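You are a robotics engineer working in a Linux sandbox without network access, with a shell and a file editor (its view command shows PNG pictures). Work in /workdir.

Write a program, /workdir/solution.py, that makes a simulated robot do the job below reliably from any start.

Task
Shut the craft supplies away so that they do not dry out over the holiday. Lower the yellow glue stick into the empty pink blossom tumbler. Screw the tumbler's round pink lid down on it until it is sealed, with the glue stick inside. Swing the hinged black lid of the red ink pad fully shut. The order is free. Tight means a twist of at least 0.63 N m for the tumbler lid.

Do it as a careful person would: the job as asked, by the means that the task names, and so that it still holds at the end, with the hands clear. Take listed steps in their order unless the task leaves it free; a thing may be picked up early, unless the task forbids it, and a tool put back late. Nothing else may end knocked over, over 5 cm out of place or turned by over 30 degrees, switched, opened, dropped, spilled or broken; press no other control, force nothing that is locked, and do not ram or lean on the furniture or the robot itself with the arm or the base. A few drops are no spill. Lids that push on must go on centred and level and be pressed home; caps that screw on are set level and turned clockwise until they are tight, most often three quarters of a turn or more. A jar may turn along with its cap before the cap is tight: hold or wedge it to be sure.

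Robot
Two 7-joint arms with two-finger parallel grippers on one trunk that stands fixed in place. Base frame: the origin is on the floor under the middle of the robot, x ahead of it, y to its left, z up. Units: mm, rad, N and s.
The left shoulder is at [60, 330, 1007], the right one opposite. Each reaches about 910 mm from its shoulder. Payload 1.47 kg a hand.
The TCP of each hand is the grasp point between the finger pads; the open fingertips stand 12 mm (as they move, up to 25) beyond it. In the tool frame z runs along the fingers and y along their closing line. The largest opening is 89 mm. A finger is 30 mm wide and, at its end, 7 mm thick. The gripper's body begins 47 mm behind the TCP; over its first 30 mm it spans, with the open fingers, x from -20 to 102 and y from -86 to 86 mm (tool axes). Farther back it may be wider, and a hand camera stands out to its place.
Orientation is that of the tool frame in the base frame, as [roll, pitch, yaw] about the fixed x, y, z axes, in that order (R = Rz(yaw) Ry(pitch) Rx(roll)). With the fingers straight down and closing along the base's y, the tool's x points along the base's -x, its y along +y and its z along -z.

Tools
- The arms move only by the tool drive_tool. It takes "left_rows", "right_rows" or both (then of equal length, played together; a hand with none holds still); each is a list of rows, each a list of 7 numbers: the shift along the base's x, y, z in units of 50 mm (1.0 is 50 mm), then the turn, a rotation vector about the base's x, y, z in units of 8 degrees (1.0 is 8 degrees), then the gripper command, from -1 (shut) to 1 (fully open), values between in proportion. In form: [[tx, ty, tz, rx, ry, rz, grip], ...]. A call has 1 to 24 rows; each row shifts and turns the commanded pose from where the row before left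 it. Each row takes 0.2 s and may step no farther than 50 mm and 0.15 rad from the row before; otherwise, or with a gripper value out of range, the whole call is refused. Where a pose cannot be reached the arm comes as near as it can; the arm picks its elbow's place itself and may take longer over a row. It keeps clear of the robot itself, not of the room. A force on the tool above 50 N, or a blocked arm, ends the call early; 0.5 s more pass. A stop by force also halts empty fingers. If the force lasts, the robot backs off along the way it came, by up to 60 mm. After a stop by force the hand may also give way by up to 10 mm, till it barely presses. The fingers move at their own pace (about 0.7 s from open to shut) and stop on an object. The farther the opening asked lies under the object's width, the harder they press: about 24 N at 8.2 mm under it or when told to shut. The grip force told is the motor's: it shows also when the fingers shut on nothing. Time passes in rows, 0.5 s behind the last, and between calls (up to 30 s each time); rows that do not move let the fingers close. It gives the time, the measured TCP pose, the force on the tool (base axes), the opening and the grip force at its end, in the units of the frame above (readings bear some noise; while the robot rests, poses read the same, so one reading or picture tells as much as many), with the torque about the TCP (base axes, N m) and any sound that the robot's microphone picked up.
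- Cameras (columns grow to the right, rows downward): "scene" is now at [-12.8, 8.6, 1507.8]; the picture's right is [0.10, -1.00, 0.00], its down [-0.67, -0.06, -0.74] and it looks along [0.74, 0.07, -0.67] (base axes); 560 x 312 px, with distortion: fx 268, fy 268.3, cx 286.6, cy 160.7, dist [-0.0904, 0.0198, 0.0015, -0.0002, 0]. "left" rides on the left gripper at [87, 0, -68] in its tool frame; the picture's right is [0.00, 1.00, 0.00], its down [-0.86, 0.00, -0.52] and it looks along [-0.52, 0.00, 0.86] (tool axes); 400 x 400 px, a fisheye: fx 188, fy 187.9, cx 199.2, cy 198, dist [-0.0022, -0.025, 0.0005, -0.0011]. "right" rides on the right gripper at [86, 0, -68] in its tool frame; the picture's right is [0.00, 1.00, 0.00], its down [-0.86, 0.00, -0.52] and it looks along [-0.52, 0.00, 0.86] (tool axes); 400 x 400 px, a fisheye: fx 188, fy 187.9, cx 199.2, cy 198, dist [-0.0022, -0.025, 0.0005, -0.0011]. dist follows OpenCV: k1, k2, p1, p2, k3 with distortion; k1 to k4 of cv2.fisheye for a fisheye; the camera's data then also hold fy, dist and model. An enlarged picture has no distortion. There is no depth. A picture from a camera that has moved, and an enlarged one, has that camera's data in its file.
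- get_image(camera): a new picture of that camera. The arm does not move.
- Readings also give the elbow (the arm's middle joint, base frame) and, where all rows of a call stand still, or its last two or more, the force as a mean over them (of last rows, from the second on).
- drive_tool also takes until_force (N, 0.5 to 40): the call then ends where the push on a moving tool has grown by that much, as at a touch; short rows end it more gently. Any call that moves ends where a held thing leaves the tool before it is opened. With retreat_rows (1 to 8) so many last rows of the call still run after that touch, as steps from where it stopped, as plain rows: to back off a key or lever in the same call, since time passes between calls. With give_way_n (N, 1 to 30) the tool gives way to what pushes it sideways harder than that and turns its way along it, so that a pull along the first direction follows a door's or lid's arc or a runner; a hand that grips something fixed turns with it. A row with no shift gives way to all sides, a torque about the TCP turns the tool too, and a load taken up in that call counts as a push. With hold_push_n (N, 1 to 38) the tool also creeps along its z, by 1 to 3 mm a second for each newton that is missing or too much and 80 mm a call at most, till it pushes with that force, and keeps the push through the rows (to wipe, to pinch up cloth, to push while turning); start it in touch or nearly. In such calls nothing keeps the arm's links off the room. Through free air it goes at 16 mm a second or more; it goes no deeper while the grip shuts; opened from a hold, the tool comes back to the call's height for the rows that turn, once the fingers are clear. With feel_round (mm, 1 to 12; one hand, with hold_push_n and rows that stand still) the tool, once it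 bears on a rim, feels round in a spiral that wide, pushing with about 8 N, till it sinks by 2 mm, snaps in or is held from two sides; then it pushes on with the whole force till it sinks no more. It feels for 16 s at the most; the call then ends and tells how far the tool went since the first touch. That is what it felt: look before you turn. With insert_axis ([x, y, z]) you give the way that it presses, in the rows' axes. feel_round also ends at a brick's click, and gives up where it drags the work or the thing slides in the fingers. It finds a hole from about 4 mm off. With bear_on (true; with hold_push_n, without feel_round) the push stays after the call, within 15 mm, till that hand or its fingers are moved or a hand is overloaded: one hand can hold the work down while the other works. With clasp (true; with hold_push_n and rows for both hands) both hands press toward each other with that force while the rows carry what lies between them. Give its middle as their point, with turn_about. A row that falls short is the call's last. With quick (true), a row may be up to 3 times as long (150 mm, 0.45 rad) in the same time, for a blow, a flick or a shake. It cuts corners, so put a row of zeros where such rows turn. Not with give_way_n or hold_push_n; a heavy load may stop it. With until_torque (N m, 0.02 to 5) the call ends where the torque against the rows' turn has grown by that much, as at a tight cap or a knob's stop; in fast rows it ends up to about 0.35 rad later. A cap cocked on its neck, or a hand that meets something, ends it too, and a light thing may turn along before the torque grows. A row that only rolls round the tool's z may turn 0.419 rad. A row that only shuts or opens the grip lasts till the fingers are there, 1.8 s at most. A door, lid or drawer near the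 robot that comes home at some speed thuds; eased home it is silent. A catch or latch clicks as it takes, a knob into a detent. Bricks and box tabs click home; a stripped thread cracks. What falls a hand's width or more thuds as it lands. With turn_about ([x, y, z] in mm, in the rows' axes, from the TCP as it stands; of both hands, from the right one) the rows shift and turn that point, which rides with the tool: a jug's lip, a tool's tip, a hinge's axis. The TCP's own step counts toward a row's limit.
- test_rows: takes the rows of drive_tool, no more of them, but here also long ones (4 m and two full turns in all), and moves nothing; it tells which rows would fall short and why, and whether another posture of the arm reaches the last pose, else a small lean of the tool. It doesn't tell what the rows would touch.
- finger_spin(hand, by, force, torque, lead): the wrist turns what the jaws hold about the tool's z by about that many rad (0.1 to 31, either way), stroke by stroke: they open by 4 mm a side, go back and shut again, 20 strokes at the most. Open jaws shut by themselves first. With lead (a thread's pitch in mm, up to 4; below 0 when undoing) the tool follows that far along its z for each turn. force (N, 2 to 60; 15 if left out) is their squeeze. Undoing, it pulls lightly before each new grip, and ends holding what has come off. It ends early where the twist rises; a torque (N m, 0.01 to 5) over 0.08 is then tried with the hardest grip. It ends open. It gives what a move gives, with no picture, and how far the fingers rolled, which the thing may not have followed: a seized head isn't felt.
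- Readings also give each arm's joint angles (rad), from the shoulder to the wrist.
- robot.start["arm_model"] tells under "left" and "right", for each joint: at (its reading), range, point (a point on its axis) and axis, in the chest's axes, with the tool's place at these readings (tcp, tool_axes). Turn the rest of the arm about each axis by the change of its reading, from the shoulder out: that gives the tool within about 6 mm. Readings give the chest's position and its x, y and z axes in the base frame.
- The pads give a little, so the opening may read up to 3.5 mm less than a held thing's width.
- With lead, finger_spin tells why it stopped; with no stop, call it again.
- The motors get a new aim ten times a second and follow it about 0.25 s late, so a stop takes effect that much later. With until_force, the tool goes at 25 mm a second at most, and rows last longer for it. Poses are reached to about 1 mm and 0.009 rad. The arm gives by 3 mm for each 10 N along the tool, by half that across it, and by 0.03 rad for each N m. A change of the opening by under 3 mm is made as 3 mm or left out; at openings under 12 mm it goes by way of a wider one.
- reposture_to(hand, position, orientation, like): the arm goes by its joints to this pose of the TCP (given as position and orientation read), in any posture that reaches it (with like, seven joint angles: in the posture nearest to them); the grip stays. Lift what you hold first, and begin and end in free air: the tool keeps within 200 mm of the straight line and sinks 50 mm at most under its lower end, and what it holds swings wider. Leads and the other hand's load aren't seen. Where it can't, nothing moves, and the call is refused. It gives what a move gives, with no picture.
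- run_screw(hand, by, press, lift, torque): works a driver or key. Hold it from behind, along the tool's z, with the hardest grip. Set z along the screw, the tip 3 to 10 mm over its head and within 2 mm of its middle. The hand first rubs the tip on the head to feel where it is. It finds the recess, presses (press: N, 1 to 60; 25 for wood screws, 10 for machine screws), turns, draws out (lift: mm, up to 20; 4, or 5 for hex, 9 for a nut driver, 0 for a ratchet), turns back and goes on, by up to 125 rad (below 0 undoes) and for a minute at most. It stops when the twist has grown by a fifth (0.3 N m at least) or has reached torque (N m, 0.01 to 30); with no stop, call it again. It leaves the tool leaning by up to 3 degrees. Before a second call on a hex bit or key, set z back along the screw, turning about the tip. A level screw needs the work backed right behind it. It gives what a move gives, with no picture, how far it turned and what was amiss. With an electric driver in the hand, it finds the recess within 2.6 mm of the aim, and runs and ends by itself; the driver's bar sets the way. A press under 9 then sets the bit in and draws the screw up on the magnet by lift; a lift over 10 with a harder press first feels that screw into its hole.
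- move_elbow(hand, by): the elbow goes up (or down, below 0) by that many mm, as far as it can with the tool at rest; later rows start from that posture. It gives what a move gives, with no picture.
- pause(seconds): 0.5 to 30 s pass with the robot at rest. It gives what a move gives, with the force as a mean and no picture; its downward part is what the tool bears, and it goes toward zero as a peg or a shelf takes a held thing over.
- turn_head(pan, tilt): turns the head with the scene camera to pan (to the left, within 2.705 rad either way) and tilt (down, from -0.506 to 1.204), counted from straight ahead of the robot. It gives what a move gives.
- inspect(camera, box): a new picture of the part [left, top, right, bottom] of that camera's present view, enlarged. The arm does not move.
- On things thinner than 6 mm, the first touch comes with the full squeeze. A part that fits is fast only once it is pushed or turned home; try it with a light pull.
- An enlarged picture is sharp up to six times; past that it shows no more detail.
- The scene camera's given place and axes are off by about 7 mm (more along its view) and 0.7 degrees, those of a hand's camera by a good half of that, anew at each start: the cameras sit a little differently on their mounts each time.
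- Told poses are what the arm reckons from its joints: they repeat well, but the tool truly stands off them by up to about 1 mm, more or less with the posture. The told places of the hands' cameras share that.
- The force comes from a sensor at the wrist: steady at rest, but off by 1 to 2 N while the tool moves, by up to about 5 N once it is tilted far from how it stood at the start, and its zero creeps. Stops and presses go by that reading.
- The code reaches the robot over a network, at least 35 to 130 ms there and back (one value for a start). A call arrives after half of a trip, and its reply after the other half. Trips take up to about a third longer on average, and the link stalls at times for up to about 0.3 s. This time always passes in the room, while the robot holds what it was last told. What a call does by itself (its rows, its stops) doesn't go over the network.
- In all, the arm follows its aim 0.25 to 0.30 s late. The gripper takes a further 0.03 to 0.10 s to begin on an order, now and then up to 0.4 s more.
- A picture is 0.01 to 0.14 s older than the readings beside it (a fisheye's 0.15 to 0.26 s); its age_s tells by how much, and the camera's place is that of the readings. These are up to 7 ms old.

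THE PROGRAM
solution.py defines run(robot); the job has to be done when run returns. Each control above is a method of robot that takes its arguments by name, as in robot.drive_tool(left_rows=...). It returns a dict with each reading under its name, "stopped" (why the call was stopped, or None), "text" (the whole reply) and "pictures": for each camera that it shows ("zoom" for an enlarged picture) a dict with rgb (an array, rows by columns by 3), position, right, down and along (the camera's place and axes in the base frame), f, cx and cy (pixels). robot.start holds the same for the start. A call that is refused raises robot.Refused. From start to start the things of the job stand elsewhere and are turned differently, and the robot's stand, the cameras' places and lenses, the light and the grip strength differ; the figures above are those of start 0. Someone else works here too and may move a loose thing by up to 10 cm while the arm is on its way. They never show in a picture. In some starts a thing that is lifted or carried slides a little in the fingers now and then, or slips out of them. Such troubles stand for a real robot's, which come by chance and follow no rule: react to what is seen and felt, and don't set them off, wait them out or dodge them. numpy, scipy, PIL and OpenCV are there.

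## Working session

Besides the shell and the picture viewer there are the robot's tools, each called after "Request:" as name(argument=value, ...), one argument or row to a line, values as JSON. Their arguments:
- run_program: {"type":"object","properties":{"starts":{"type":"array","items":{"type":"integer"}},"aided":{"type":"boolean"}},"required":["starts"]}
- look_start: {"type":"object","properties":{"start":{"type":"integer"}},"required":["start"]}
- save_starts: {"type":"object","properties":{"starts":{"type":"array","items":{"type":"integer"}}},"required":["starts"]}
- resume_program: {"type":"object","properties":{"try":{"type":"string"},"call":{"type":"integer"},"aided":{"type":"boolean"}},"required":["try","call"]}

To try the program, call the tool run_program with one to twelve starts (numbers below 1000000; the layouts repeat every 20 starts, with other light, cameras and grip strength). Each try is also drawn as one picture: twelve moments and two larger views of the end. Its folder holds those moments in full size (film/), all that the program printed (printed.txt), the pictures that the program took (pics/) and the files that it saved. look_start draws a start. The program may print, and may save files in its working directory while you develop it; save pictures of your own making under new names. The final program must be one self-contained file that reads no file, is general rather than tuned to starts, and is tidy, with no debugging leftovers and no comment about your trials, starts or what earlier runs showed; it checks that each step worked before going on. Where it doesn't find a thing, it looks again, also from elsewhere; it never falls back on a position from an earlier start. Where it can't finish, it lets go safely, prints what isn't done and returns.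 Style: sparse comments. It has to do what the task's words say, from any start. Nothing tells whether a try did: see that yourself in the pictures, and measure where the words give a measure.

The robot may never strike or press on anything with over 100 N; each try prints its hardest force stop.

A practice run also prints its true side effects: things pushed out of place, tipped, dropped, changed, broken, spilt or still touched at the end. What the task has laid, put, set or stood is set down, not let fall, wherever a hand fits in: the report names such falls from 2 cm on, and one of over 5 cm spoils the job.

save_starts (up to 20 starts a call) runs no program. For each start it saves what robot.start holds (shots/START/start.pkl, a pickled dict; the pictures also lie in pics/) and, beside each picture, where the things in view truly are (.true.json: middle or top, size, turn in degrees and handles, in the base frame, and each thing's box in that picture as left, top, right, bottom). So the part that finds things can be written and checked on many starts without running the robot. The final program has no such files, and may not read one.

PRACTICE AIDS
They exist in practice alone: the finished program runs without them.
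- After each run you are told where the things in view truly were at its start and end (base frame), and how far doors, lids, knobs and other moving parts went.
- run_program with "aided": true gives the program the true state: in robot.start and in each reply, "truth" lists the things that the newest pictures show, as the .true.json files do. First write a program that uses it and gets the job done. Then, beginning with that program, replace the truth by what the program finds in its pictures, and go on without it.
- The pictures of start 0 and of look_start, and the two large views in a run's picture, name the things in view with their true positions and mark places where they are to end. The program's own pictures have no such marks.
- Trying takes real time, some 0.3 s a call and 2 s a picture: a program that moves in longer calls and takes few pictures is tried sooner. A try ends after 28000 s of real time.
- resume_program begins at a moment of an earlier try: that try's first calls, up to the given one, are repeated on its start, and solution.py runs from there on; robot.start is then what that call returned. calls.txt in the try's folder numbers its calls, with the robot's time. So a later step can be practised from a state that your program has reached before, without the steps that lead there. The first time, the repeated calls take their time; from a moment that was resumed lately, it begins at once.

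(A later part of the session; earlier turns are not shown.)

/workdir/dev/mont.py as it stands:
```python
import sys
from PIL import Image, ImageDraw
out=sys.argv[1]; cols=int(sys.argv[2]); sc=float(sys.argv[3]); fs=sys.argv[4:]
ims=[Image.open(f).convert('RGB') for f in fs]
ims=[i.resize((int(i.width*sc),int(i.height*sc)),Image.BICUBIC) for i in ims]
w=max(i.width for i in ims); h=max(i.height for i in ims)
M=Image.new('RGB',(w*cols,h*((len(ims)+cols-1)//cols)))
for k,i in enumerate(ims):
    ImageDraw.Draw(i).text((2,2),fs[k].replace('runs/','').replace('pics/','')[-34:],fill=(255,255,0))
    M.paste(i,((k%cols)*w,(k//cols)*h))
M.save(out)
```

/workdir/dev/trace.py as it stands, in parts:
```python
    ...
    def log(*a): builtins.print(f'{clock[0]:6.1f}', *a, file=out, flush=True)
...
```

```bash
cd /workdir && cat > dev/lg.sh <<'EOF'
#!/bin/bash
# lg.sh run_dir [full]
f=/workdir/runs/$1/log.txt
if [ -z "$2" ]; then grep -v "  #" $f | cut -c1-330; else sed -E 's/ q \[[^]]*\]//' $f | cut -c1-220; fi
EOF
chmod +x dev/lg.sh; dev/lg.sh 014_start5 full | head -78; ls runs/014_start5/pics | head -40 | tr '\n' ' '
```

```text
   3.3   #1 r repo 0  [620.0, -400.4, 1079.5] [-3.14, 0.0, 0.0] F [0.1, 0.0, 0.0] Tz 0.0 w 88.7 0.1 
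   6.7   #2 l repo 0  [619.8, 400.4, 1079.9] [3.14, -0.0, 0.0] F [-0.5, -0.1, 0.3] Tz 0.0 w 88.7 0.0 
   7.9 survey tumbler [636. -96.] s=0.81 err=[-4.  4.] | stick [620.  24.] s=0.80 err=[0. 4.] | pad [580. 152.] s=0.85 yaw=-2 err=[-4.  2.] | lid [ 600. -244.] s=0.94 err=[0. 6.] skew [0. 0.] padlid 100.6 truelid [[600.0
  11.6   #5 l driv 9  [570.3, 152.2, 949.8] [-3.14, 0.0, -0.03] F [-0.1, 0.2, 0.1] Tz 0.0 w 36.0 0.1 
  11.6 look left high pad [584. 158.] s=0.79 yaw=0 err=[0. 8.]
  13.8   #7 l driv 6  [573.5, 158.1, 879.1] [-3.14, 0.0, 0.0] F [0.0, 0.1, 0.2] Tz 0.0 w 36.0 0.0 
  13.8 look left high pad [584. 158.] s=0.79 yaw=0 err=[0. 8.]
  13.8 grasp pad left [574.  158.  814.5] yaw 0.00 lean 0.00
  15.8   #9 l driv 5  [668.1, 158.1, 864.8] [-3.14, 0.0, 0.0] F [-0.2, 0.2, 0.1] Tz -0.01 w 36.0 0.1 
  18.4   #10 l driv 3 {'until_force': 5.0} [668.1, 157.9, 813.6] [-3.14, 0.0, 0.0] F [-0.2, 0.1, 0.5] Tz 0.0 w 36.0 0.1 
  21.0   #11 l driv 10  [569.7, 157.6, 814.2] [3.14, 0.0, 0.0] F [-0.1, 0.2, 0.0] Tz 0.0 w 36.0 0.0 
  23.4   #12 l driv 3 {'until_force': 8.0} [570.6, 157.8, 781.7] [-3.14, 0.0, 0.0] F [0.3, 0.0, -0.3] Tz 0.0 w 36.0 0.0 stopped in row 3 ( heard: click
  24.8   #13 l driv 4  [573.7, 158.1, 879.3] [3.14, 0.0, 0.0] F [0.1, 0.4, -0.1] Tz -0.01 w 36.0 0.0 
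  26.5   #15 l driv 4  [574.3, 158.1, 949.9] [-3.14, 0.0, 0.0] F [0.1, 0.1, -0.2] Tz 0.0 w 36.0 0.1 
  28.3   #16 l driv 6  [619.8, 399.7, 1079.8] [3.14, 0.0, -0.0] F [-0.1, 0.0, -0.1] Tz 0.0 w 88.7 0.2 
  29.4 survey tumbler [636. -96.] s=0.82 err=[-4.  4.] | stick [620.  24.] s=0.80 err=[0. 4.] | None | lid [ 600. -244.] s=0.94 err=[0. 6.] skew [0. 0.] padlid -0.0 truelid [[600.0, -250.0, 751.0], 0] truestick [[620.0, 
  33.4   #19 r driv 10  [636.0, -97.3, 949.5] [-3.14, 0.0, 0.39] F [0.0, -0.1, -0.2] Tz 0.02 w 88.7 0.1 
  33.4    fit mouth score 0.95 agree 0.98 [640.2 -96. ]
  33.4 look right high tumbler [640.2 -96. ] s=0.82 err=[0.2 4. ]
  35.8   #21 r driv 4  [639.9, -96.1, 938.6] [3.14, 0.0, 0.38] F [0.2, 0.0, -0.1] Tz 0.0 w 88.7 0.0 
  37.4   #22 r driv 5  [640.1, -96.3, 938.8] [-3.14, 0.0, -1.11] F [0.1, -0.1, -0.2] Tz 0.0 w 88.7 0.1 
  39.8   #24 r driv 9  [640.1, -95.8, 938.9] [-3.14, 0.0, 1.89] F [0.0, 0.0, 0.1] Tz 0.0 w 88.7 0.1 
  41.5   #26 r driv 5  [640.1, -96.0, 938.7] [-3.14, 0.0, 0.38] F [0.1, 0.1, 0.0] Tz -0.01 w 88.7 0.0 
  41.5    fit mouth score 0.05 agree 0.13 [640.4 -96.3]
  41.5 PRINT stow_stick: the views of the tumbler disagree
  43.2   #28 r driv 5  [640.4, -96.3, 950.4] [3.14, 0.0, 0.39] F [0.2, 0.0, 0.0] Tz 0.0 w 88.7 0.0 
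  45.2   #29 r driv 7  [619.9, -399.6, 1079.0] [-3.14, -0.0, 0.0] F [0.0, 0.0, -0.2] Tz 0.0 w 88.7 0.0 
  46.2 survey tumbler [536. -68.] s=0.74 err=[-8.  4.] | stick [620.  24.] s=0.80 err=[0. 4.] | None | lid [ 600. -244.] s=0.95 err=[0. 6.] skew [0. 0.] padlid -0.0 truelid [[600.0, -250.0, 751.0], 0] truestick [[620.0, 
  49.8   #32 r driv 11  [536.0, -67.7, 949.6] [3.14, 0.0, 0.5] F [0.1, -0.1, 0.1] Tz -0.01 w 88.7 0.2 
  49.8    fit mouth score 0.75 agree 0.80 [543.6 -67.2]
  49.8 look right high tumbler [543.6 -67.2] s=0.74 err=[-0.4  4.8]
  51.3   #34 r driv 4  [543.4, -66.8, 938.5] [3.14, 0.0, 0.5] F [0.1, -0.1, -0.1] Tz 0.0 w 88.7 0.0 
  52.9   #35 r driv 5  [543.9, -67.3, 938.5] [-3.14, -0.0, -1.0] F [0.2, -0.1, 0.0] Tz 0.0 w 88.7 0.0 
  55.4   #37 r driv 9  [543.0, -67.1, 938.7] [3.14, -0.0, 2.0] F [0.1, 0.0, -0.1] Tz 0.0 w 88.7 0.0 
  57.0   #39 r driv 5  [543.6, -67.3, 938.9] [3.14, -0.0, 0.5] F [0.0, 0.1, -0.1] Tz 0.0 w 88.7 0.1 
  57.0    fit mouth score 0.71 agree 0.78 [544.1 -71.4]
  57.0 mount right [-2.6  4.3 -1.7 -0.1  0.6 -0. ]
  57.0    fit mouth score 0.71 agree 0.83 [544.1 -71.4]
  57.0 look right close tumbler [544.1 -71.4] s=0.74 err=[0.1 0.6]
  58.6   #42 r driv 4  [544.4, -71.3, 938.9] [3.14, -0.0, 0.49] F [0.0, 0.1, 0.0] Tz 0.0 w 88.7 0.1 
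  58.6    fit mouth score 0.72 agree 0.78 [544.1 -71.3]
  58.6 look right close tumbler [544.1 -71.3] s=0.74 err=[0.1 0.7]
  58.6 grasp tumbler right [544.1 -71.3 874. ] yaw 0.49 lean 0.00
  59.7   #44 r driv 2  [544.1, -71.7, 949.7] [3.14, -0.0, 0.49] F [0.0, 0.1, -0.1] Tz -0.01 w 88.7 0.2 
  62.0   #45 r driv 6  [620.0, 24.6, 950.0] [3.14, 0.0, 0.56] F [-0.1, 0.0, 0.2] Tz -0.01 w 56.0 0.0 
  62.0 look right high stick [620.  20.] s=0.81 err=[0. 0.]
  64.0   #47 r driv 5  [619.7, 20.2, 904.0] [3.14, -0.0, 0.56] F [0.1, 0.0, 0.0] Tz -0.01 w 56.0 0.0 
  64.0 look right close stick [620.  20.] s=0.85 err=[0. 0.]
  64.0 grasp stick right [620.  20. 839.] yaw 0.56 lean 0.00
  65.4   #49 r driv 2  [620.1, 20.4, 883.2] [3.14, -0.0, 0.56] F [0.1, 0.0, -0.1] Tz 0.0 w 56.0 0.1 
  67.8   #50 r driv 3 {'until_force': 7.0} [619.8, 20.0, 839.1] [3.14, -0.0, 0.56] F [0.2, -0.1, 0.0] Tz 0.0 w 56.0 0.0 
  69.2   #51 r driv 1  [619.8, 20.1, 839.0] [3.14, -0.0, 0.56] F [0.1, 0.1, 0.1] Tz 0.0 w 24.9 28.4 
  71.6   #52 r driv 9  [543.7, -71.2, 996.8] [3.14, -0.0, 0.49] F [0.0, 0.0, -0.4] Tz -0.01 w 24.9 27.7 
  73.4   #54 r driv 2 {'until_force': 4.0} [543.5, -71.1, 968.5] [3.14, 0.0, 0.49] F [0.1, 0.1, -0.5] Tz 0.0 w 24.9 28.1 
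  74.6   #55 r driv 3  [543.5, -71.4, 886.1] [3.14, -0.0, 0.49] F [-0.2, 0.0, -0.3] Tz -0.01 w 24.9 28.1 
  76.7   #56 r driv 3 {'until_force': 3.0} [543.7, -71.3, 858.1] [-3.14, 0.0, 0.49] F [0.1, -0.5, 0.3] Tz 0.0 w 24.9 28.0 stopped in row 3 (
  77.7   #57 r driv 2  [543.9, -71.4, 860.1] [3.14, -0.0, 0.49] F [0.1, 0.0, -0.4] Tz 0.0 w 24.9 28.0 
  78.7   #58 r driv 1  [544.4, -71.3, 861.1] [-3.14, -0.0, 0.49] F [0.9, -0.4, 2.4] Tz -0.02 w 30.4 0.0 
  80.3   #59 r driv 5  [543.8, -71.0, 950.5] [3.14, -0.0, 0.49] F [0.1, 0.2, -0.1] Tz -0.01 w 30.4 0.1 
  82.5   #60 r driv 5  [468.3, -112.3, 949.7] [3.14, -0.0, 0.49] F [-0.1, 0.0, -0.1] Tz -0.01 w 88.7 0.0 
  84.8   #62 r driv 8  [619.9, -400.3, 1079.7] [-3.14, -0.0, 0.0] F [-0.2, 0.4, 0.1] Tz 0.0 w 88.7 0.1 
  85.8 survey tumbler [536. -68.] s=0.58 err=[-8.  4.] | None | None | lid [ 600. -244.] s=0.95 err=[0. 6.] skew [0. 0.] padlid -0.0 truelid [[600.0, -250.0, 751.0], 0] truestick [[544.0, -72.0, 792.0], 0]
  89.7   #65 r driv 11  [535.8, -67.7, 950.5] [3.14, -0.0, 0.51] F [-0.2, 0.0, -0.1] Tz -0.01 w 88.7 0.1 
  89.7    fit mouth score 0.49 agree 0.19 [ 503.7 -198. ]
  89.7 PRINT seal: the outline of the tumbler is unclear
  92.0   #67 r driv 8  [619.9, -399.5, 1079.7] [-3.14, -0.0, 0.0] F [0.0, 0.1, -0.4] Tz 0.0 w 88.7 0.1 
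  93.1 survey tumbler [540. -68.] s=0.57 err=[-4.  4.] | None | None | lid [ 600. -244.] s=0.95 err=[0. 6.] skew [0. 0.] padlid -0.0 truelid [[600.0, -250.0, 751.0], 0] truestick [[544.0, -72.0, 792.0], 0]
  97.0   #70 r driv 11  [539.7, -67.4, 950.2] [3.14, -0.0, 0.5] F [-0.1, 0.1, 0.1] Tz -0.01 w 88.7 0.0 
  97.0    fit mouth score 0.49 agree 0.14 [ 503.7 -197.7]
  97.0 PRINT seal: the outline of the tumbler is unclear
  99.2   #72 r driv 8  [620.4, -399.0, 1079.3] [-3.14, -0.0, 0.0] F [0.0, 0.2, -0.1] Tz -0.01 w 88.7 0.0 
 100.3 survey tumbler [540. -68.] s=0.56 err=[-4.  4.] | None | None | lid [ 600. -244.] s=0.95 err=[0. 6.] skew [0. 0.] padlid -0.0 truelid [[600.0, -250.0, 751.0], 0] truestick [[544.0, -72.0, 792.0], 0]
 104.2   #75 r driv 11  [539.9, -67.2, 950.2] [3.14, -0.0, 0.5] F [0.0, 0.1, 0.1] Tz -0.01 w 88.7 0.0 
 104.2    fit mouth score 0.49 agree 0.14 [ 503.6 -197.5]
 104.2 PRINT seal: the outline of the tumbler is unclear
 106.5   #77 r driv 8  [620.0, -399.9, 1079.5] [-3.13, 0.0, 0.0] F [0.3, 0.2, 0.0] Tz 0.0 w 88.7 0.1 
 107.5 survey tumbler [536. -68.] s=0.55 err=[-8.  4.] | None | None | lid [ 600. -244.] s=0.95 err=[0. 6.] skew [0. 0.] padlid -0.0 truelid [[600.0, -250.0, 751.0], 0] truestick [[544.0, -72.0, 792.0], 0]
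 111.5   #80 r driv 11  [535.6, -67.2, 950.4] [3.14, -0.0, 0.5] F [0.0, 0.1, 0.0] Tz 0.0 w 88.7 0.0 
000_left.json 000_left.png 000_right.json 000_right.png 000_scene.json 000_scene.png 005_zoom.json 005_zoom.png 007_left.json 007_left.png 010_left.json 010_left.png 017_left.json 017_left.png 022_zoom.json 022_zoom.png 025_right.json 025_right.png 028_zoom.json 028_zoom.png 031_zoom.json 031_zoom.png 033_zoom.json 033_zoom.png 038_zoom.json 038_zoom.png 040_right.json 040_right.png 044_zoom.json 044_zoom.png 046_zoom.json 046_zoom.png 049_zoom.json 049_zoom.png 050_zoom.json 050_zoom.png 052_zoom.json 052_zoom.png 055_right.json 055_right.png 
```

```bash
cd /workdir && ls runs/014_start5/pics/*.png | sed -n '19,27p' | tr '\n' ' '; P=runs/014_start5/pics; python3 dev/mont.py pics/a.png 3 1 $(ls $P/*.png | sed -n '20,25p')
```

```text
runs/014_start5/pics/052_zoom.png runs/014_start5/pics/055_right.png runs/014_start5/pics/058_zoom.png runs/014_start5/pics/064_right.png runs/014_start5/pics/074_right.png runs/014_start5/pics/078_zoom.png runs/014_start5/pics/080_right.png runs/014_start5/pics/084_zoom.png runs/014_start5/pics/086_right.png 
```

View /workdir/pics/a.png

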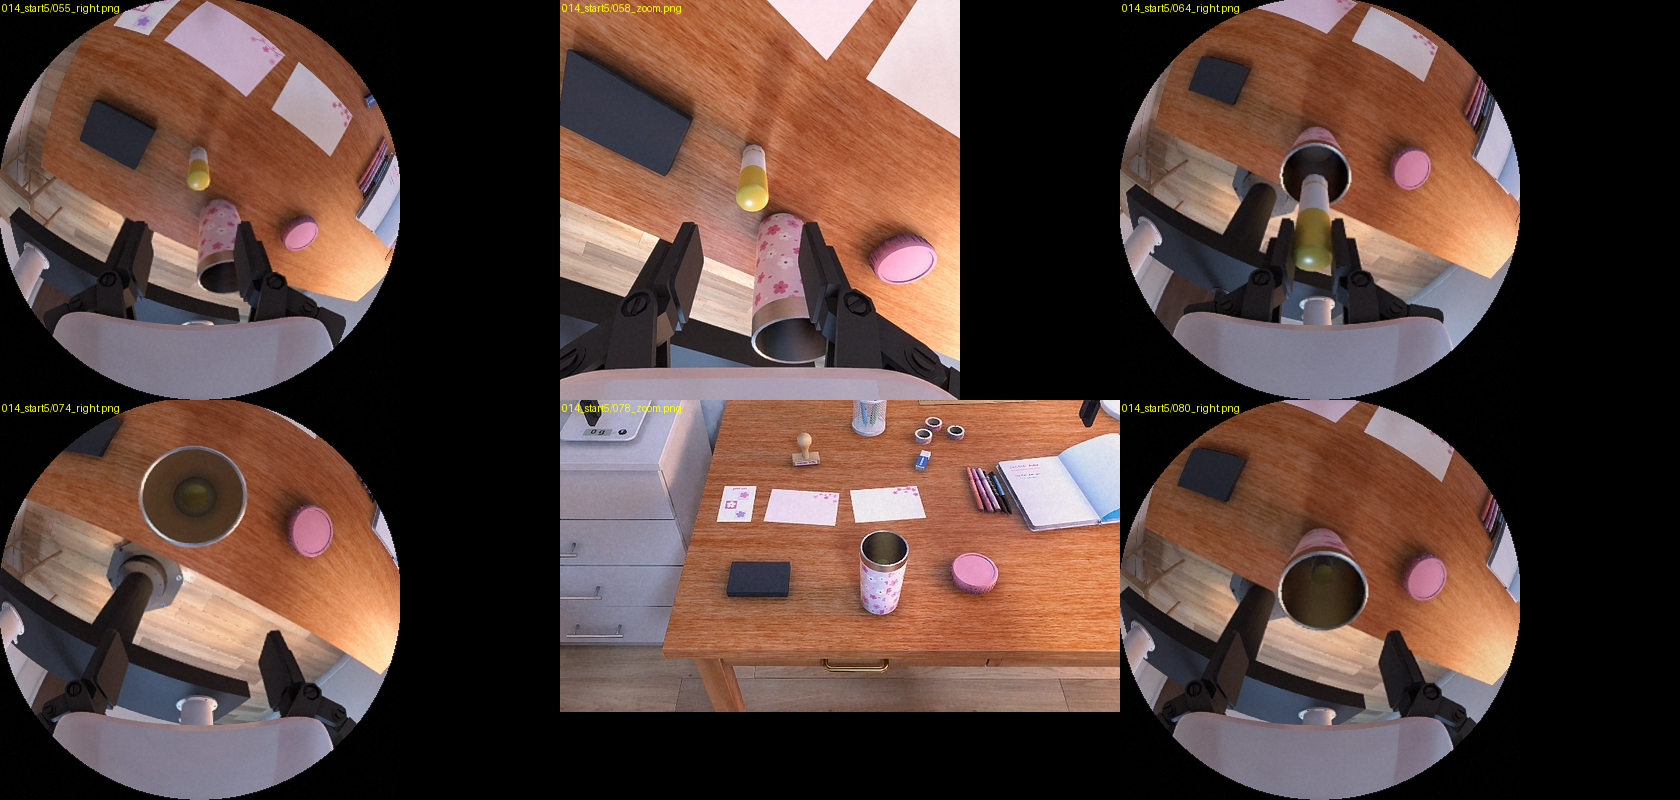

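```bash
cd /workdir && wc -l dev/*.py dev/*.sh && cat dev/p1_vision.py
```

```text
    9 dev/a.py
  112 dev/base.py
   22 dev/c1.py
   17 dev/c2.py
   16 dev/c3.py
  158 dev/collect.py
    7 dev/data.py
   32 dev/k.py
   11 dev/mont.py
  241 dev/p1_vision.py
  132 dev/p2_arm.py
  496 dev/p3_job.py
   16 dev/t1.py
   17 dev/t2.py
   33 dev/t3.py
   12 dev/t4.py
   53 dev/trace.py
    3 dev/build.sh
    4 dev/lg.sh
 1391 total
"""Stow the glue stick in the tumbler, screw the lid tight and shut the ink pad."""
from collections import namedtuple

import cv2
import numpy as np
from scipy.optimize import least_squares
from scipy.spatial.transform import Rotation

DESK = 740.0
RIM_Z, RIM_R, MOUTH_R = DESK + 142, 39.0, 36.0
LID_H, LID_R = 23.0, 42.8
STICK_H, STICK_R = 97.0, 12.5
PAD_HINGE, PAD_TOP = 37.0, DESK + 18.5
TIGHT = 0.63
WIDE = 88.8
TRAVEL_Z = 950.0
UP = np.array([0.0, 0.0, 1.0])

Sight = namedtuple('Sight', 'kind xy yaw score')
# yaw: where the hand camera points; lean: fingertips tipped that way; roll: about the fingers.
Pose = namedtuple('Pose', 'p yaw lean roll', defaults=(0.0,))


class Trouble(Exception):
    """A step didn't go as it should and has to be begun again."""


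class OutOfReach(Trouble):
    """No pose of a hand suits the thing where it is."""


def heading(angle):
    return np.array([np.cos(angle), np.sin(angle)])


def angle_of(v):
    return float(np.arctan2(v[1], v[0]))


def wrap(angle):
    return (angle + np.pi) % (2 * np.pi) - np.pi


def ramp(x, zero, one):
    return np.clip((x - zero) / (one - zero), 0, 1)


def frame(pose):
    return Rotation.from_euler('ZYX', [pose.yaw, -pose.lean, np.pi]).as_matrix() @ \
        Rotation.from_rotvec(pose.roll * UP).as_matrix()


def moved(pose, by):
    return pose._replace(p=pose.p + by)


def backed(pose, by):
    return moved(pose, -by * frame(pose)[:, 2])


def at_height(pose, z):
    return pose._replace(p=np.r_[pose.p[:2], z])


def ring(r0, r1):
    p = np.mgrid[-r1:r1 + 0.1, -r1:r1 + 0.1].reshape(2, -1).T
    r = np.hypot(*p.T)
    return p[(r >= r0) & (r <= r1)]


def patch(x0, x1, y0, y1):
    """Points of a rectangle and of its mirror image across the x axis."""
    p = np.mgrid[x0:x1 + 0.1, y0:y1 + 0.1].reshape(2, -1).T
    return np.vstack([p, p * [1, -1]])


# A level slice of a shape: its colours ('-' for none of them), its height over the desk,
# its points, and the share of them that makes a full match.
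Slice = namedtuple('Slice', 'colours height points share', defaults=(1.0,))
BLOSSOMS = [Slice('pale pink', 4, ring(0, 32)), Slice('pale pink', 90, ring(0, 36)),
            Slice('pink', 50, ring(0, 30), 0.15), Slice('-pale pink', 0, ring(36, 46), 0.65)]
ON_TOP = [Slice('pink', 146, ring(0, 39)), Slice('-pink', 146, ring(50, 58))]
SHAPES = {
    'tumbler': BLOSSOMS + [Slice('dark', 142, ring(0, 35), 0.4)],
    'capped tumbler': BLOSSOMS + ON_TOP,
    'mouth': [Slice('dark', 142, ring(0, 35)), Slice('-dark', 142, ring(38, 48))],
    'cap': ON_TOP,
    'lid': [Slice('pink', 14, ring(0, 39)), Slice('-pink', 13, ring(50, 58))],
    'stick': [Slice('yellow', 92, ring(0, 10)), Slice('yellow', 58, ring(0, 10)),
              Slice('pale yellow', 30, ring(0, 8), 0.85), Slice('pale yellow', 6, ring(0, 8)),
              Slice('-yellow', 76, ring(30, 36))],
    'lying stick': [Slice('yellow', 13, patch(6, 46, 0, 10)),
                    Slice('pale', 13, patch(-44, -4, 0, 9), 0.85),
                    Slice('-yellow', 13, np.vstack([patch(6, 56, 15, 20), patch(52, 58, 0, 15)])),
                    Slice('-pale', 13, patch(-44, 40, 17, 22))],
    'pad': [Slice('red', 14, patch(-31, 5, 0, 49)), Slice('-red', 14, patch(-40, -33, 0, 50)),
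            Slice('-red', 14, patch(-31, 20, 52, 59)), Slice('dark', 45, patch(42, 45, 0, 52)),
            Slice('dark', 72, patch(47, 50, 0, 52))],
    'shut pad': [Slice('dark', 15, patch(-34, 34, 0, 53)), Slice('-dark', 10, patch(-34, 34, 60, 68)),
                 Slice('-dark red', 10, np.vstack([patch(-58, -46, 0, 53), patch(46, 58, 0, 53)]))],
}
TURNED = ('lying stick', 'pad', 'shut pad')

# Lowest level, highest level and radius of the cylinder that makes each round outline.
CIRCLES = {'mouth': (RIM_Z, RIM_Z, MOUTH_R),
           'lid': (DESK, DESK + 20, LID_R),
           'cap': (RIM_Z - 10, RIM_Z + 10, LID_R)}


class View:
    """One picture with its camera and soft colour masks."""

    def __init__(self, pic, tool=np.eye(3), mount=np.zeros(6)):
        self.pic, self.tool, self.mount = pic, tool, mount
        self.place, self.axes = self.camera(mount)
        self.rgb = cv2.GaussianBlur(pic['rgb'].astype(np.float32), (0, 0), 0.7)
        log = np.log(self.rgb + 6)
        a, b, v = log[..., 0] - log[..., 1], log[..., 2] - log[..., 1], log.mean(axis=2)
        wood = (abs(a - 0.47) < 0.2) & (abs(b + 0.36) < 0.22)
        if wood.mean() > 0.03:
            a, b = a - np.median(a[wood]) + 0.45, b - np.median(b[wood]) - 0.32
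            v = v - np.median(v[wood])
        else:
            v = v - np.median(v)
        dark = np.maximum(ramp(v, -0.8, -1.1) * ramp(a, 0.7, 0.5),
                          ramp(v, 0.1, -0.2) * ramp(a, 0.2, 0.1) * ramp(b, -0.25, -0.15))
        self.blue, self.light = b, v
        self.masks = {
            'dark': dark,
            'wood': ramp(abs(a - 0.45), 0.27, 0.2) * ramp(abs(b + 0.32), 0.28, 0.2) * (1 - dark),
            'pink': ramp(b, 0.0, 0.12) * ramp(a, 0.12, 0.22) * ramp(a, 0.85, 0.7) * (1 - dark),
            'pale': ramp(b, -0.16, -0.06) * ramp(a, 0.6, 0.45) * ramp(v, -0.4, -0.1),
            'yellow': ramp(a + b, -0.12, -0.28) * ramp(a, -0.2, -0.1) * ramp(v, -1.0, -0.7),
            'red': ramp(a, 0.62, 0.78) * ramp(b, -0.2, -0.05),
        }

    def camera(self, mount):
        """Place and axes of the camera, corrected by its error on the tool."""
        axes = np.array([self.pic[k] for k in ('right', 'down', 'along')], float)
        turn = Rotation.from_rotvec(self.tool @ mount[3:]).as_matrix()
        return np.array(self.pic['position']) + self.tool @ mount[:3], axes @ turn.T

    def sample(self, image, xy, z):
        """The image's values at points of a level plane; NaN outside the picture."""
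        pic = self.pic
        p = np.concatenate([xy, np.full(xy.shape[:-1] + (1,), z)], axis=-1)
        x, y, depth = np.moveaxis((p - self.place) @ self.axes.T, -1, 0)
        off = np.hypot(x, y) + 1e-9
        if pic.get('model') == 'fisheye':
            t = np.arctan2(off, depth)
            gain = t * np.polyval([*pic['dist'][::-1], 1], t * t) / off
            gain[t > 1.03] = np.nan
        else:
            gain = 1 / np.where(depth > 1, depth, np.nan)
        u = np.nan_to_num(pic['f'] * x * gain + pic['cx'], nan=-9).astype(np.float32)
        w = np.nan_to_num(pic.get('fy', pic['f']) * y * gain + pic['cy'], nan=-9).astype(np.float32)
        return cv2.remap(image, u, w, cv2.INTER_LINEAR, borderValue=(np.nan,) * 3)

    def colour(self, names, xy, z):
        mask = np.minimum(sum(self.masks[n] for n in names.lstrip('-').split()), 1)
        seen = self.sample(mask, xy, z)
        return np.nan_to_num(1 - seen if names[0] == '-' else seen)

    def find(self, kind, centre, half, cell=2.0, yaws=None):
        """The best match of a shape within `half` of `centre`."""
        rim = int(84 / cell)
        span = [np.arange(-(n := int(h / cell) + rim), n + 1) * cell for h in np.broadcast_to(half, 2)]
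        grid = np.stack(np.meshgrid(*span, indexing='ij'), axis=-1) + centre
        planes = [self.colour(s.colours, grid, DESK + s.height) for s in SHAPES[kind]]
        coarse = yaws is None and kind in TURNED
        if yaws is None:
            yaws = np.radians(np.arange(-180, 180, 12)) if coarse else [0.0]
        best = None
        for yaw in yaws:
            turn = np.array([heading(yaw), heading(yaw + np.pi / 2)])
            score = 1.0
            for plane, part in zip(planes, SHAPES[kind]):
                cells = np.round(part.points @ turn / cell).astype(int)
                n = abs(cells).max()
                kernel = np.zeros((2 * n + 1, 2 * n + 1), np.float32)
                np.add.at(kernel, tuple((cells + n).T), 1 / len(cells))
                score = score * np.clip(cv2.filter2D(plane, -1, kernel) / part.share, 0.05, 1)
            score = cv2.GaussianBlur(score, (0, 0), 2 / cell)[rim:-rim, rim:-rim]
            i, j = np.unravel_index(score.argmax(), score.shape)
            if best is None or score[i, j] > best.score:
                best = Sight(kind, grid[i + rim, j + rim], float(yaw), float(score[i, j]))
        if coarse:
            return self.find(kind, best.xy, 10, 2.0, best.yaw + np.radians(np.arange(-10, 11, 2)))
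        return best

    def outline(self, sight):
        """Rays (camera axes) to the edge of the tumbler's mouth or of the lid."""
        low, high, radius = CIRCLES[sight.kind]
        angles = np.linspace(0, 2 * np.pi, 90, endpoint=False)
        out = np.c_[np.cos(angles), np.sin(angles)]
        foot = (self.place[:2] - sight.xy) * (high - low) / (self.place[2] - low)
        expected = radius + np.maximum(out @ foot, 0)
        steps = np.arange(-9, 9.01, 0.25)
        xy = sight.xy + out[:, None] * (expected[:, None] + steps)[..., None]
        change = np.nan_to_num(self.sample(self.rgb, xy, high))
        change = np.linalg.norm(change[:, 4:] - change[:, :-4], axis=2)
        if sight.kind == 'mouth':
            profile, least = np.exp(self.sample(self.light, xy, high)), 0.15
        else:
            profile, least = -self.sample(self.blue, xy, high), 0.06
        rise = np.nan_to_num(profile[:, 4:] - profile[:, :-4])
        near = abs(np.arange(rise.shape[1]) - rise.argmax(axis=1)[:, None]) <= 6
        weight = np.maximum(change * near - 0.6 * (change * near).max(axis=1)[:, None], 0) + 1e-9
        edge = sight.xy + out * (expected + weight @ steps[2:-2] / weight.sum(axis=1))[:, None]
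        rays = np.c_[edge, np.full(len(edge), high)] - self.place
        return rays[rise.max(axis=1) > least] @ self.axes.T


def fit_circle(looks, sight, mount, calibrate=False):
    """Centre of a round thing from (view, rays) pairs, and on request the camera's mount.

    Also returns the smallest share of outline that agrees in any of the views."""
    low, high, radius = CIRCLES[sight.kind]

    def misses(x):
        found = []
        for view, rays in looks:
            place, axes = view.camera(x[2:] if calibrate else mount)
            d = rays @ axes
            slope = d[:, :2] / d[:, 2:]
            off = place[:2] - slope * place[2] - x[:2]
            z = np.clip(-(off * slope).sum(axis=1) / ((slope ** 2).sum(axis=1) + 1e-9), low, high)
            found.append(np.linalg.norm(off + slope * z[:, None], axis=1) - radius)
        return found

    def residuals(x):
        if calibrate:
            return np.concatenate(misses(x) + [x[2:] / [4, 4, 4, 0.007, 0.007, 0.007]])
        return np.concatenate([m - x[2] for m in misses(x)] + [0.1 * x[2:]])

    x = np.r_[sight.xy, mount if calibrate else 0.0]
    for scale in (3.0, 0.6):
        x = least_squares(residuals, x, loss='cauchy', f_scale=scale, x_scale='jac').x
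    slack = 0.0 if calibrate else x[2]
    agree = min((abs(m - slack) < 1.0).sum() / 90 for m in misses(x))
    return x[:2], (x[2:] if calibrate else mount), agree
```

```bash
cd /workdir && cat dev/p2_arm.py
```

```text
class Arm:
    """One arm: its commanded pose, its checked moves and its camera."""

    def __init__(self, robot, name):
        self.robot, self.name, self.reply = robot, name, robot.start
        self.side = 1 if name == 'left' else -1
        self.shoulder = np.array(robot.start['chest position']) + [60, 330 * self.side, 0]
        self.ready = Pose(np.array([620.0, 400 * self.side, 1080]), 0.0, 0.0)
        self.pose, self.opening = None, WIDE
        self.reach = 714.0
        self.mount = None
        self.taken_at = None

    def read(self, key):
        return np.array(self.reply[f'{self.name}_{key}'], float)

    def bearing(self, p):
        return angle_of(p[:2] - self.shoulder[:2])

    def distance(self, xy):
        return np.linalg.norm(xy - self.shoulder[:2], axis=-1)

    def reaches(self, *poses):
        wrists = (pose.p - frame(pose)[:, 2] * [215, 215, 273] for pose in poses)
        return all(330 < np.linalg.norm(w - self.shoulder) < self.reach for w in wrists)

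    def view(self, close=False):
        if close:
            pic = self.robot.inspect(camera=self.name, box=[80, 80, 320, 320])['pictures']['zoom']
        else:
            pic = self.robot.get_image(camera=self.name)['pictures'][self.name]
        return View(pic, frame(self.pose), np.zeros(6) if self.mount is None else self.mount)

    def row(self, shift=np.zeros(3), turn=np.zeros(3)):
        grip = min(1.0, 2 * self.opening / WIDE - 1)
        return [float(v) for v in (*shift / 50, *turn / np.radians(8), grip)]

    def rows(self, start, end, step):
        a, b = (np.r_[pose.p, pose[1:]] for pose in (start, end))
        change = abs(b - a)
        only_roll = change[:3].max() < 1e-6 and change[3:5].max() < 1e-6
        n = int(max(np.linalg.norm(change[:3]) / step, change[3:].sum() / (0.4 if only_roll else 0.14))) + 1
        poses = [Pose(v[:3], *v[3:]) for v in np.linspace(a, b, n + 1)]
        return [self.row(q.p - p.p, Rotation.from_matrix(frame(q) @ frame(p).T).as_rotvec())
                for p, q in zip(poses, poses[1:])]

    def play(self, rows, **options):
        """Run rows; tell why they were stopped, if they were."""
        for i in range(0, len(rows), 24):
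            self.reply = self.robot.drive_tool(**{f'{self.name}_rows': rows[i:i + 24]}, **options)
            if self.reply['stopped']:
                break
        return self.reply['stopped']

    def resync(self):
        """Take the measured pose as the commanded one, keeping the present roll."""
        actual = Rotation.from_euler('xyz', self.read('orientation')).as_matrix()
        x, y, z = (actual @ Rotation.from_rotvec(-self.pose.roll * UP).as_matrix()).T
        p = self.read('position')
        yaw = self.bearing(p) + wrap(angle_of(y) + np.pi / 2 - self.bearing(p))
        self.pose = Pose(p, yaw, float(np.arctan2(x[2], -z[2])), self.pose.roll)

    def move(self, *poses, step=48.0):
        """Go through poses in free air, and make sure of arriving."""
        rows = []
        for start, end in zip((self.pose,) + poses, poses):
            rows += self.rows(start, end, step) + [self.row()]
        stopped = self.play(rows)
        self.pose = poses[-1]
        if stopped:
            self.resync()
            raise Trouble(stopped.split(';')[0])
        if np.linalg.norm(self.read('position') - self.pose.p) > 5:
            self.reach -= 6
            self.resync()
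            raise Trouble(f'the {self.name} hand fell short')

    def touch(self, pose, force):
        """Go straight to a pose until something is felt; tell the way that was left."""
        start = self.pose
        stopped = self.play(self.rows(start, pose, 20.0), until_force=force)
        if not stopped:
            self.pose = pose
            return 0.0
        if 'as much as was asked' not in stopped:
            self.resync()
            raise Trouble(stopped.split(';')[0])
        way = (pose.p - start.p) / np.linalg.norm(pose.p - start.p)
        left = max(float((pose.p - self.read('position')) @ way), 0.01)
        self.pose = moved(pose, -left * way)
        return left

    def fingers(self, opening):
        self.opening = opening
        self.play([self.row()])
        return float(self.read('width'))

    def rest(self):
        """Stand still for a steady reading of force and torque."""
        self.play([self.row()] * 2)
        return self.read('force'), self.read('ft_torque')

    def reposture(self, pose, like):
        self.reply = self.robot.reposture_to(
            hand=self.name, position=[float(v) for v in pose.p],
            orientation=[np.pi, -float(pose.lean), float(pose.yaw)], like=like)
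        self.pose = pose
        if self.reply['stopped']:
            self.resync()
            raise Trouble(self.reply['stopped'].split(';')[0])

    def park(self):
        """Draw the empty hand out, lift it and take it to its place at the side."""
        if self.pose is self.ready:
            return
        if self.pose is not None:
            level = self.pose.lean > 1.3
            top = 1050 if level else TRAVEL_Z
            if self.pose.p[2] < top - 5:
                out = backed(self.pose, 110 if level else 65)
                self.play(self.rows(self.pose, out, 25.0) + self.rows(out, at_height(out, top), 48.0))
                self.resync()
            if not level:
                self.opening = WIDE
                self.play(self.rows(self.pose, self.ready, 48.0))
        posture = [-0.1, 0.32, -0.03, 1.31, 0.0, 1.52, -0.13]
        astray = np.linalg.norm(self.read('position') - self.ready.p) > 5
        if astray or abs(self.read('joint angles') - posture).max() > 0.6:
            self.reposture(self.ready, posture)
        self.pose = self.ready
```

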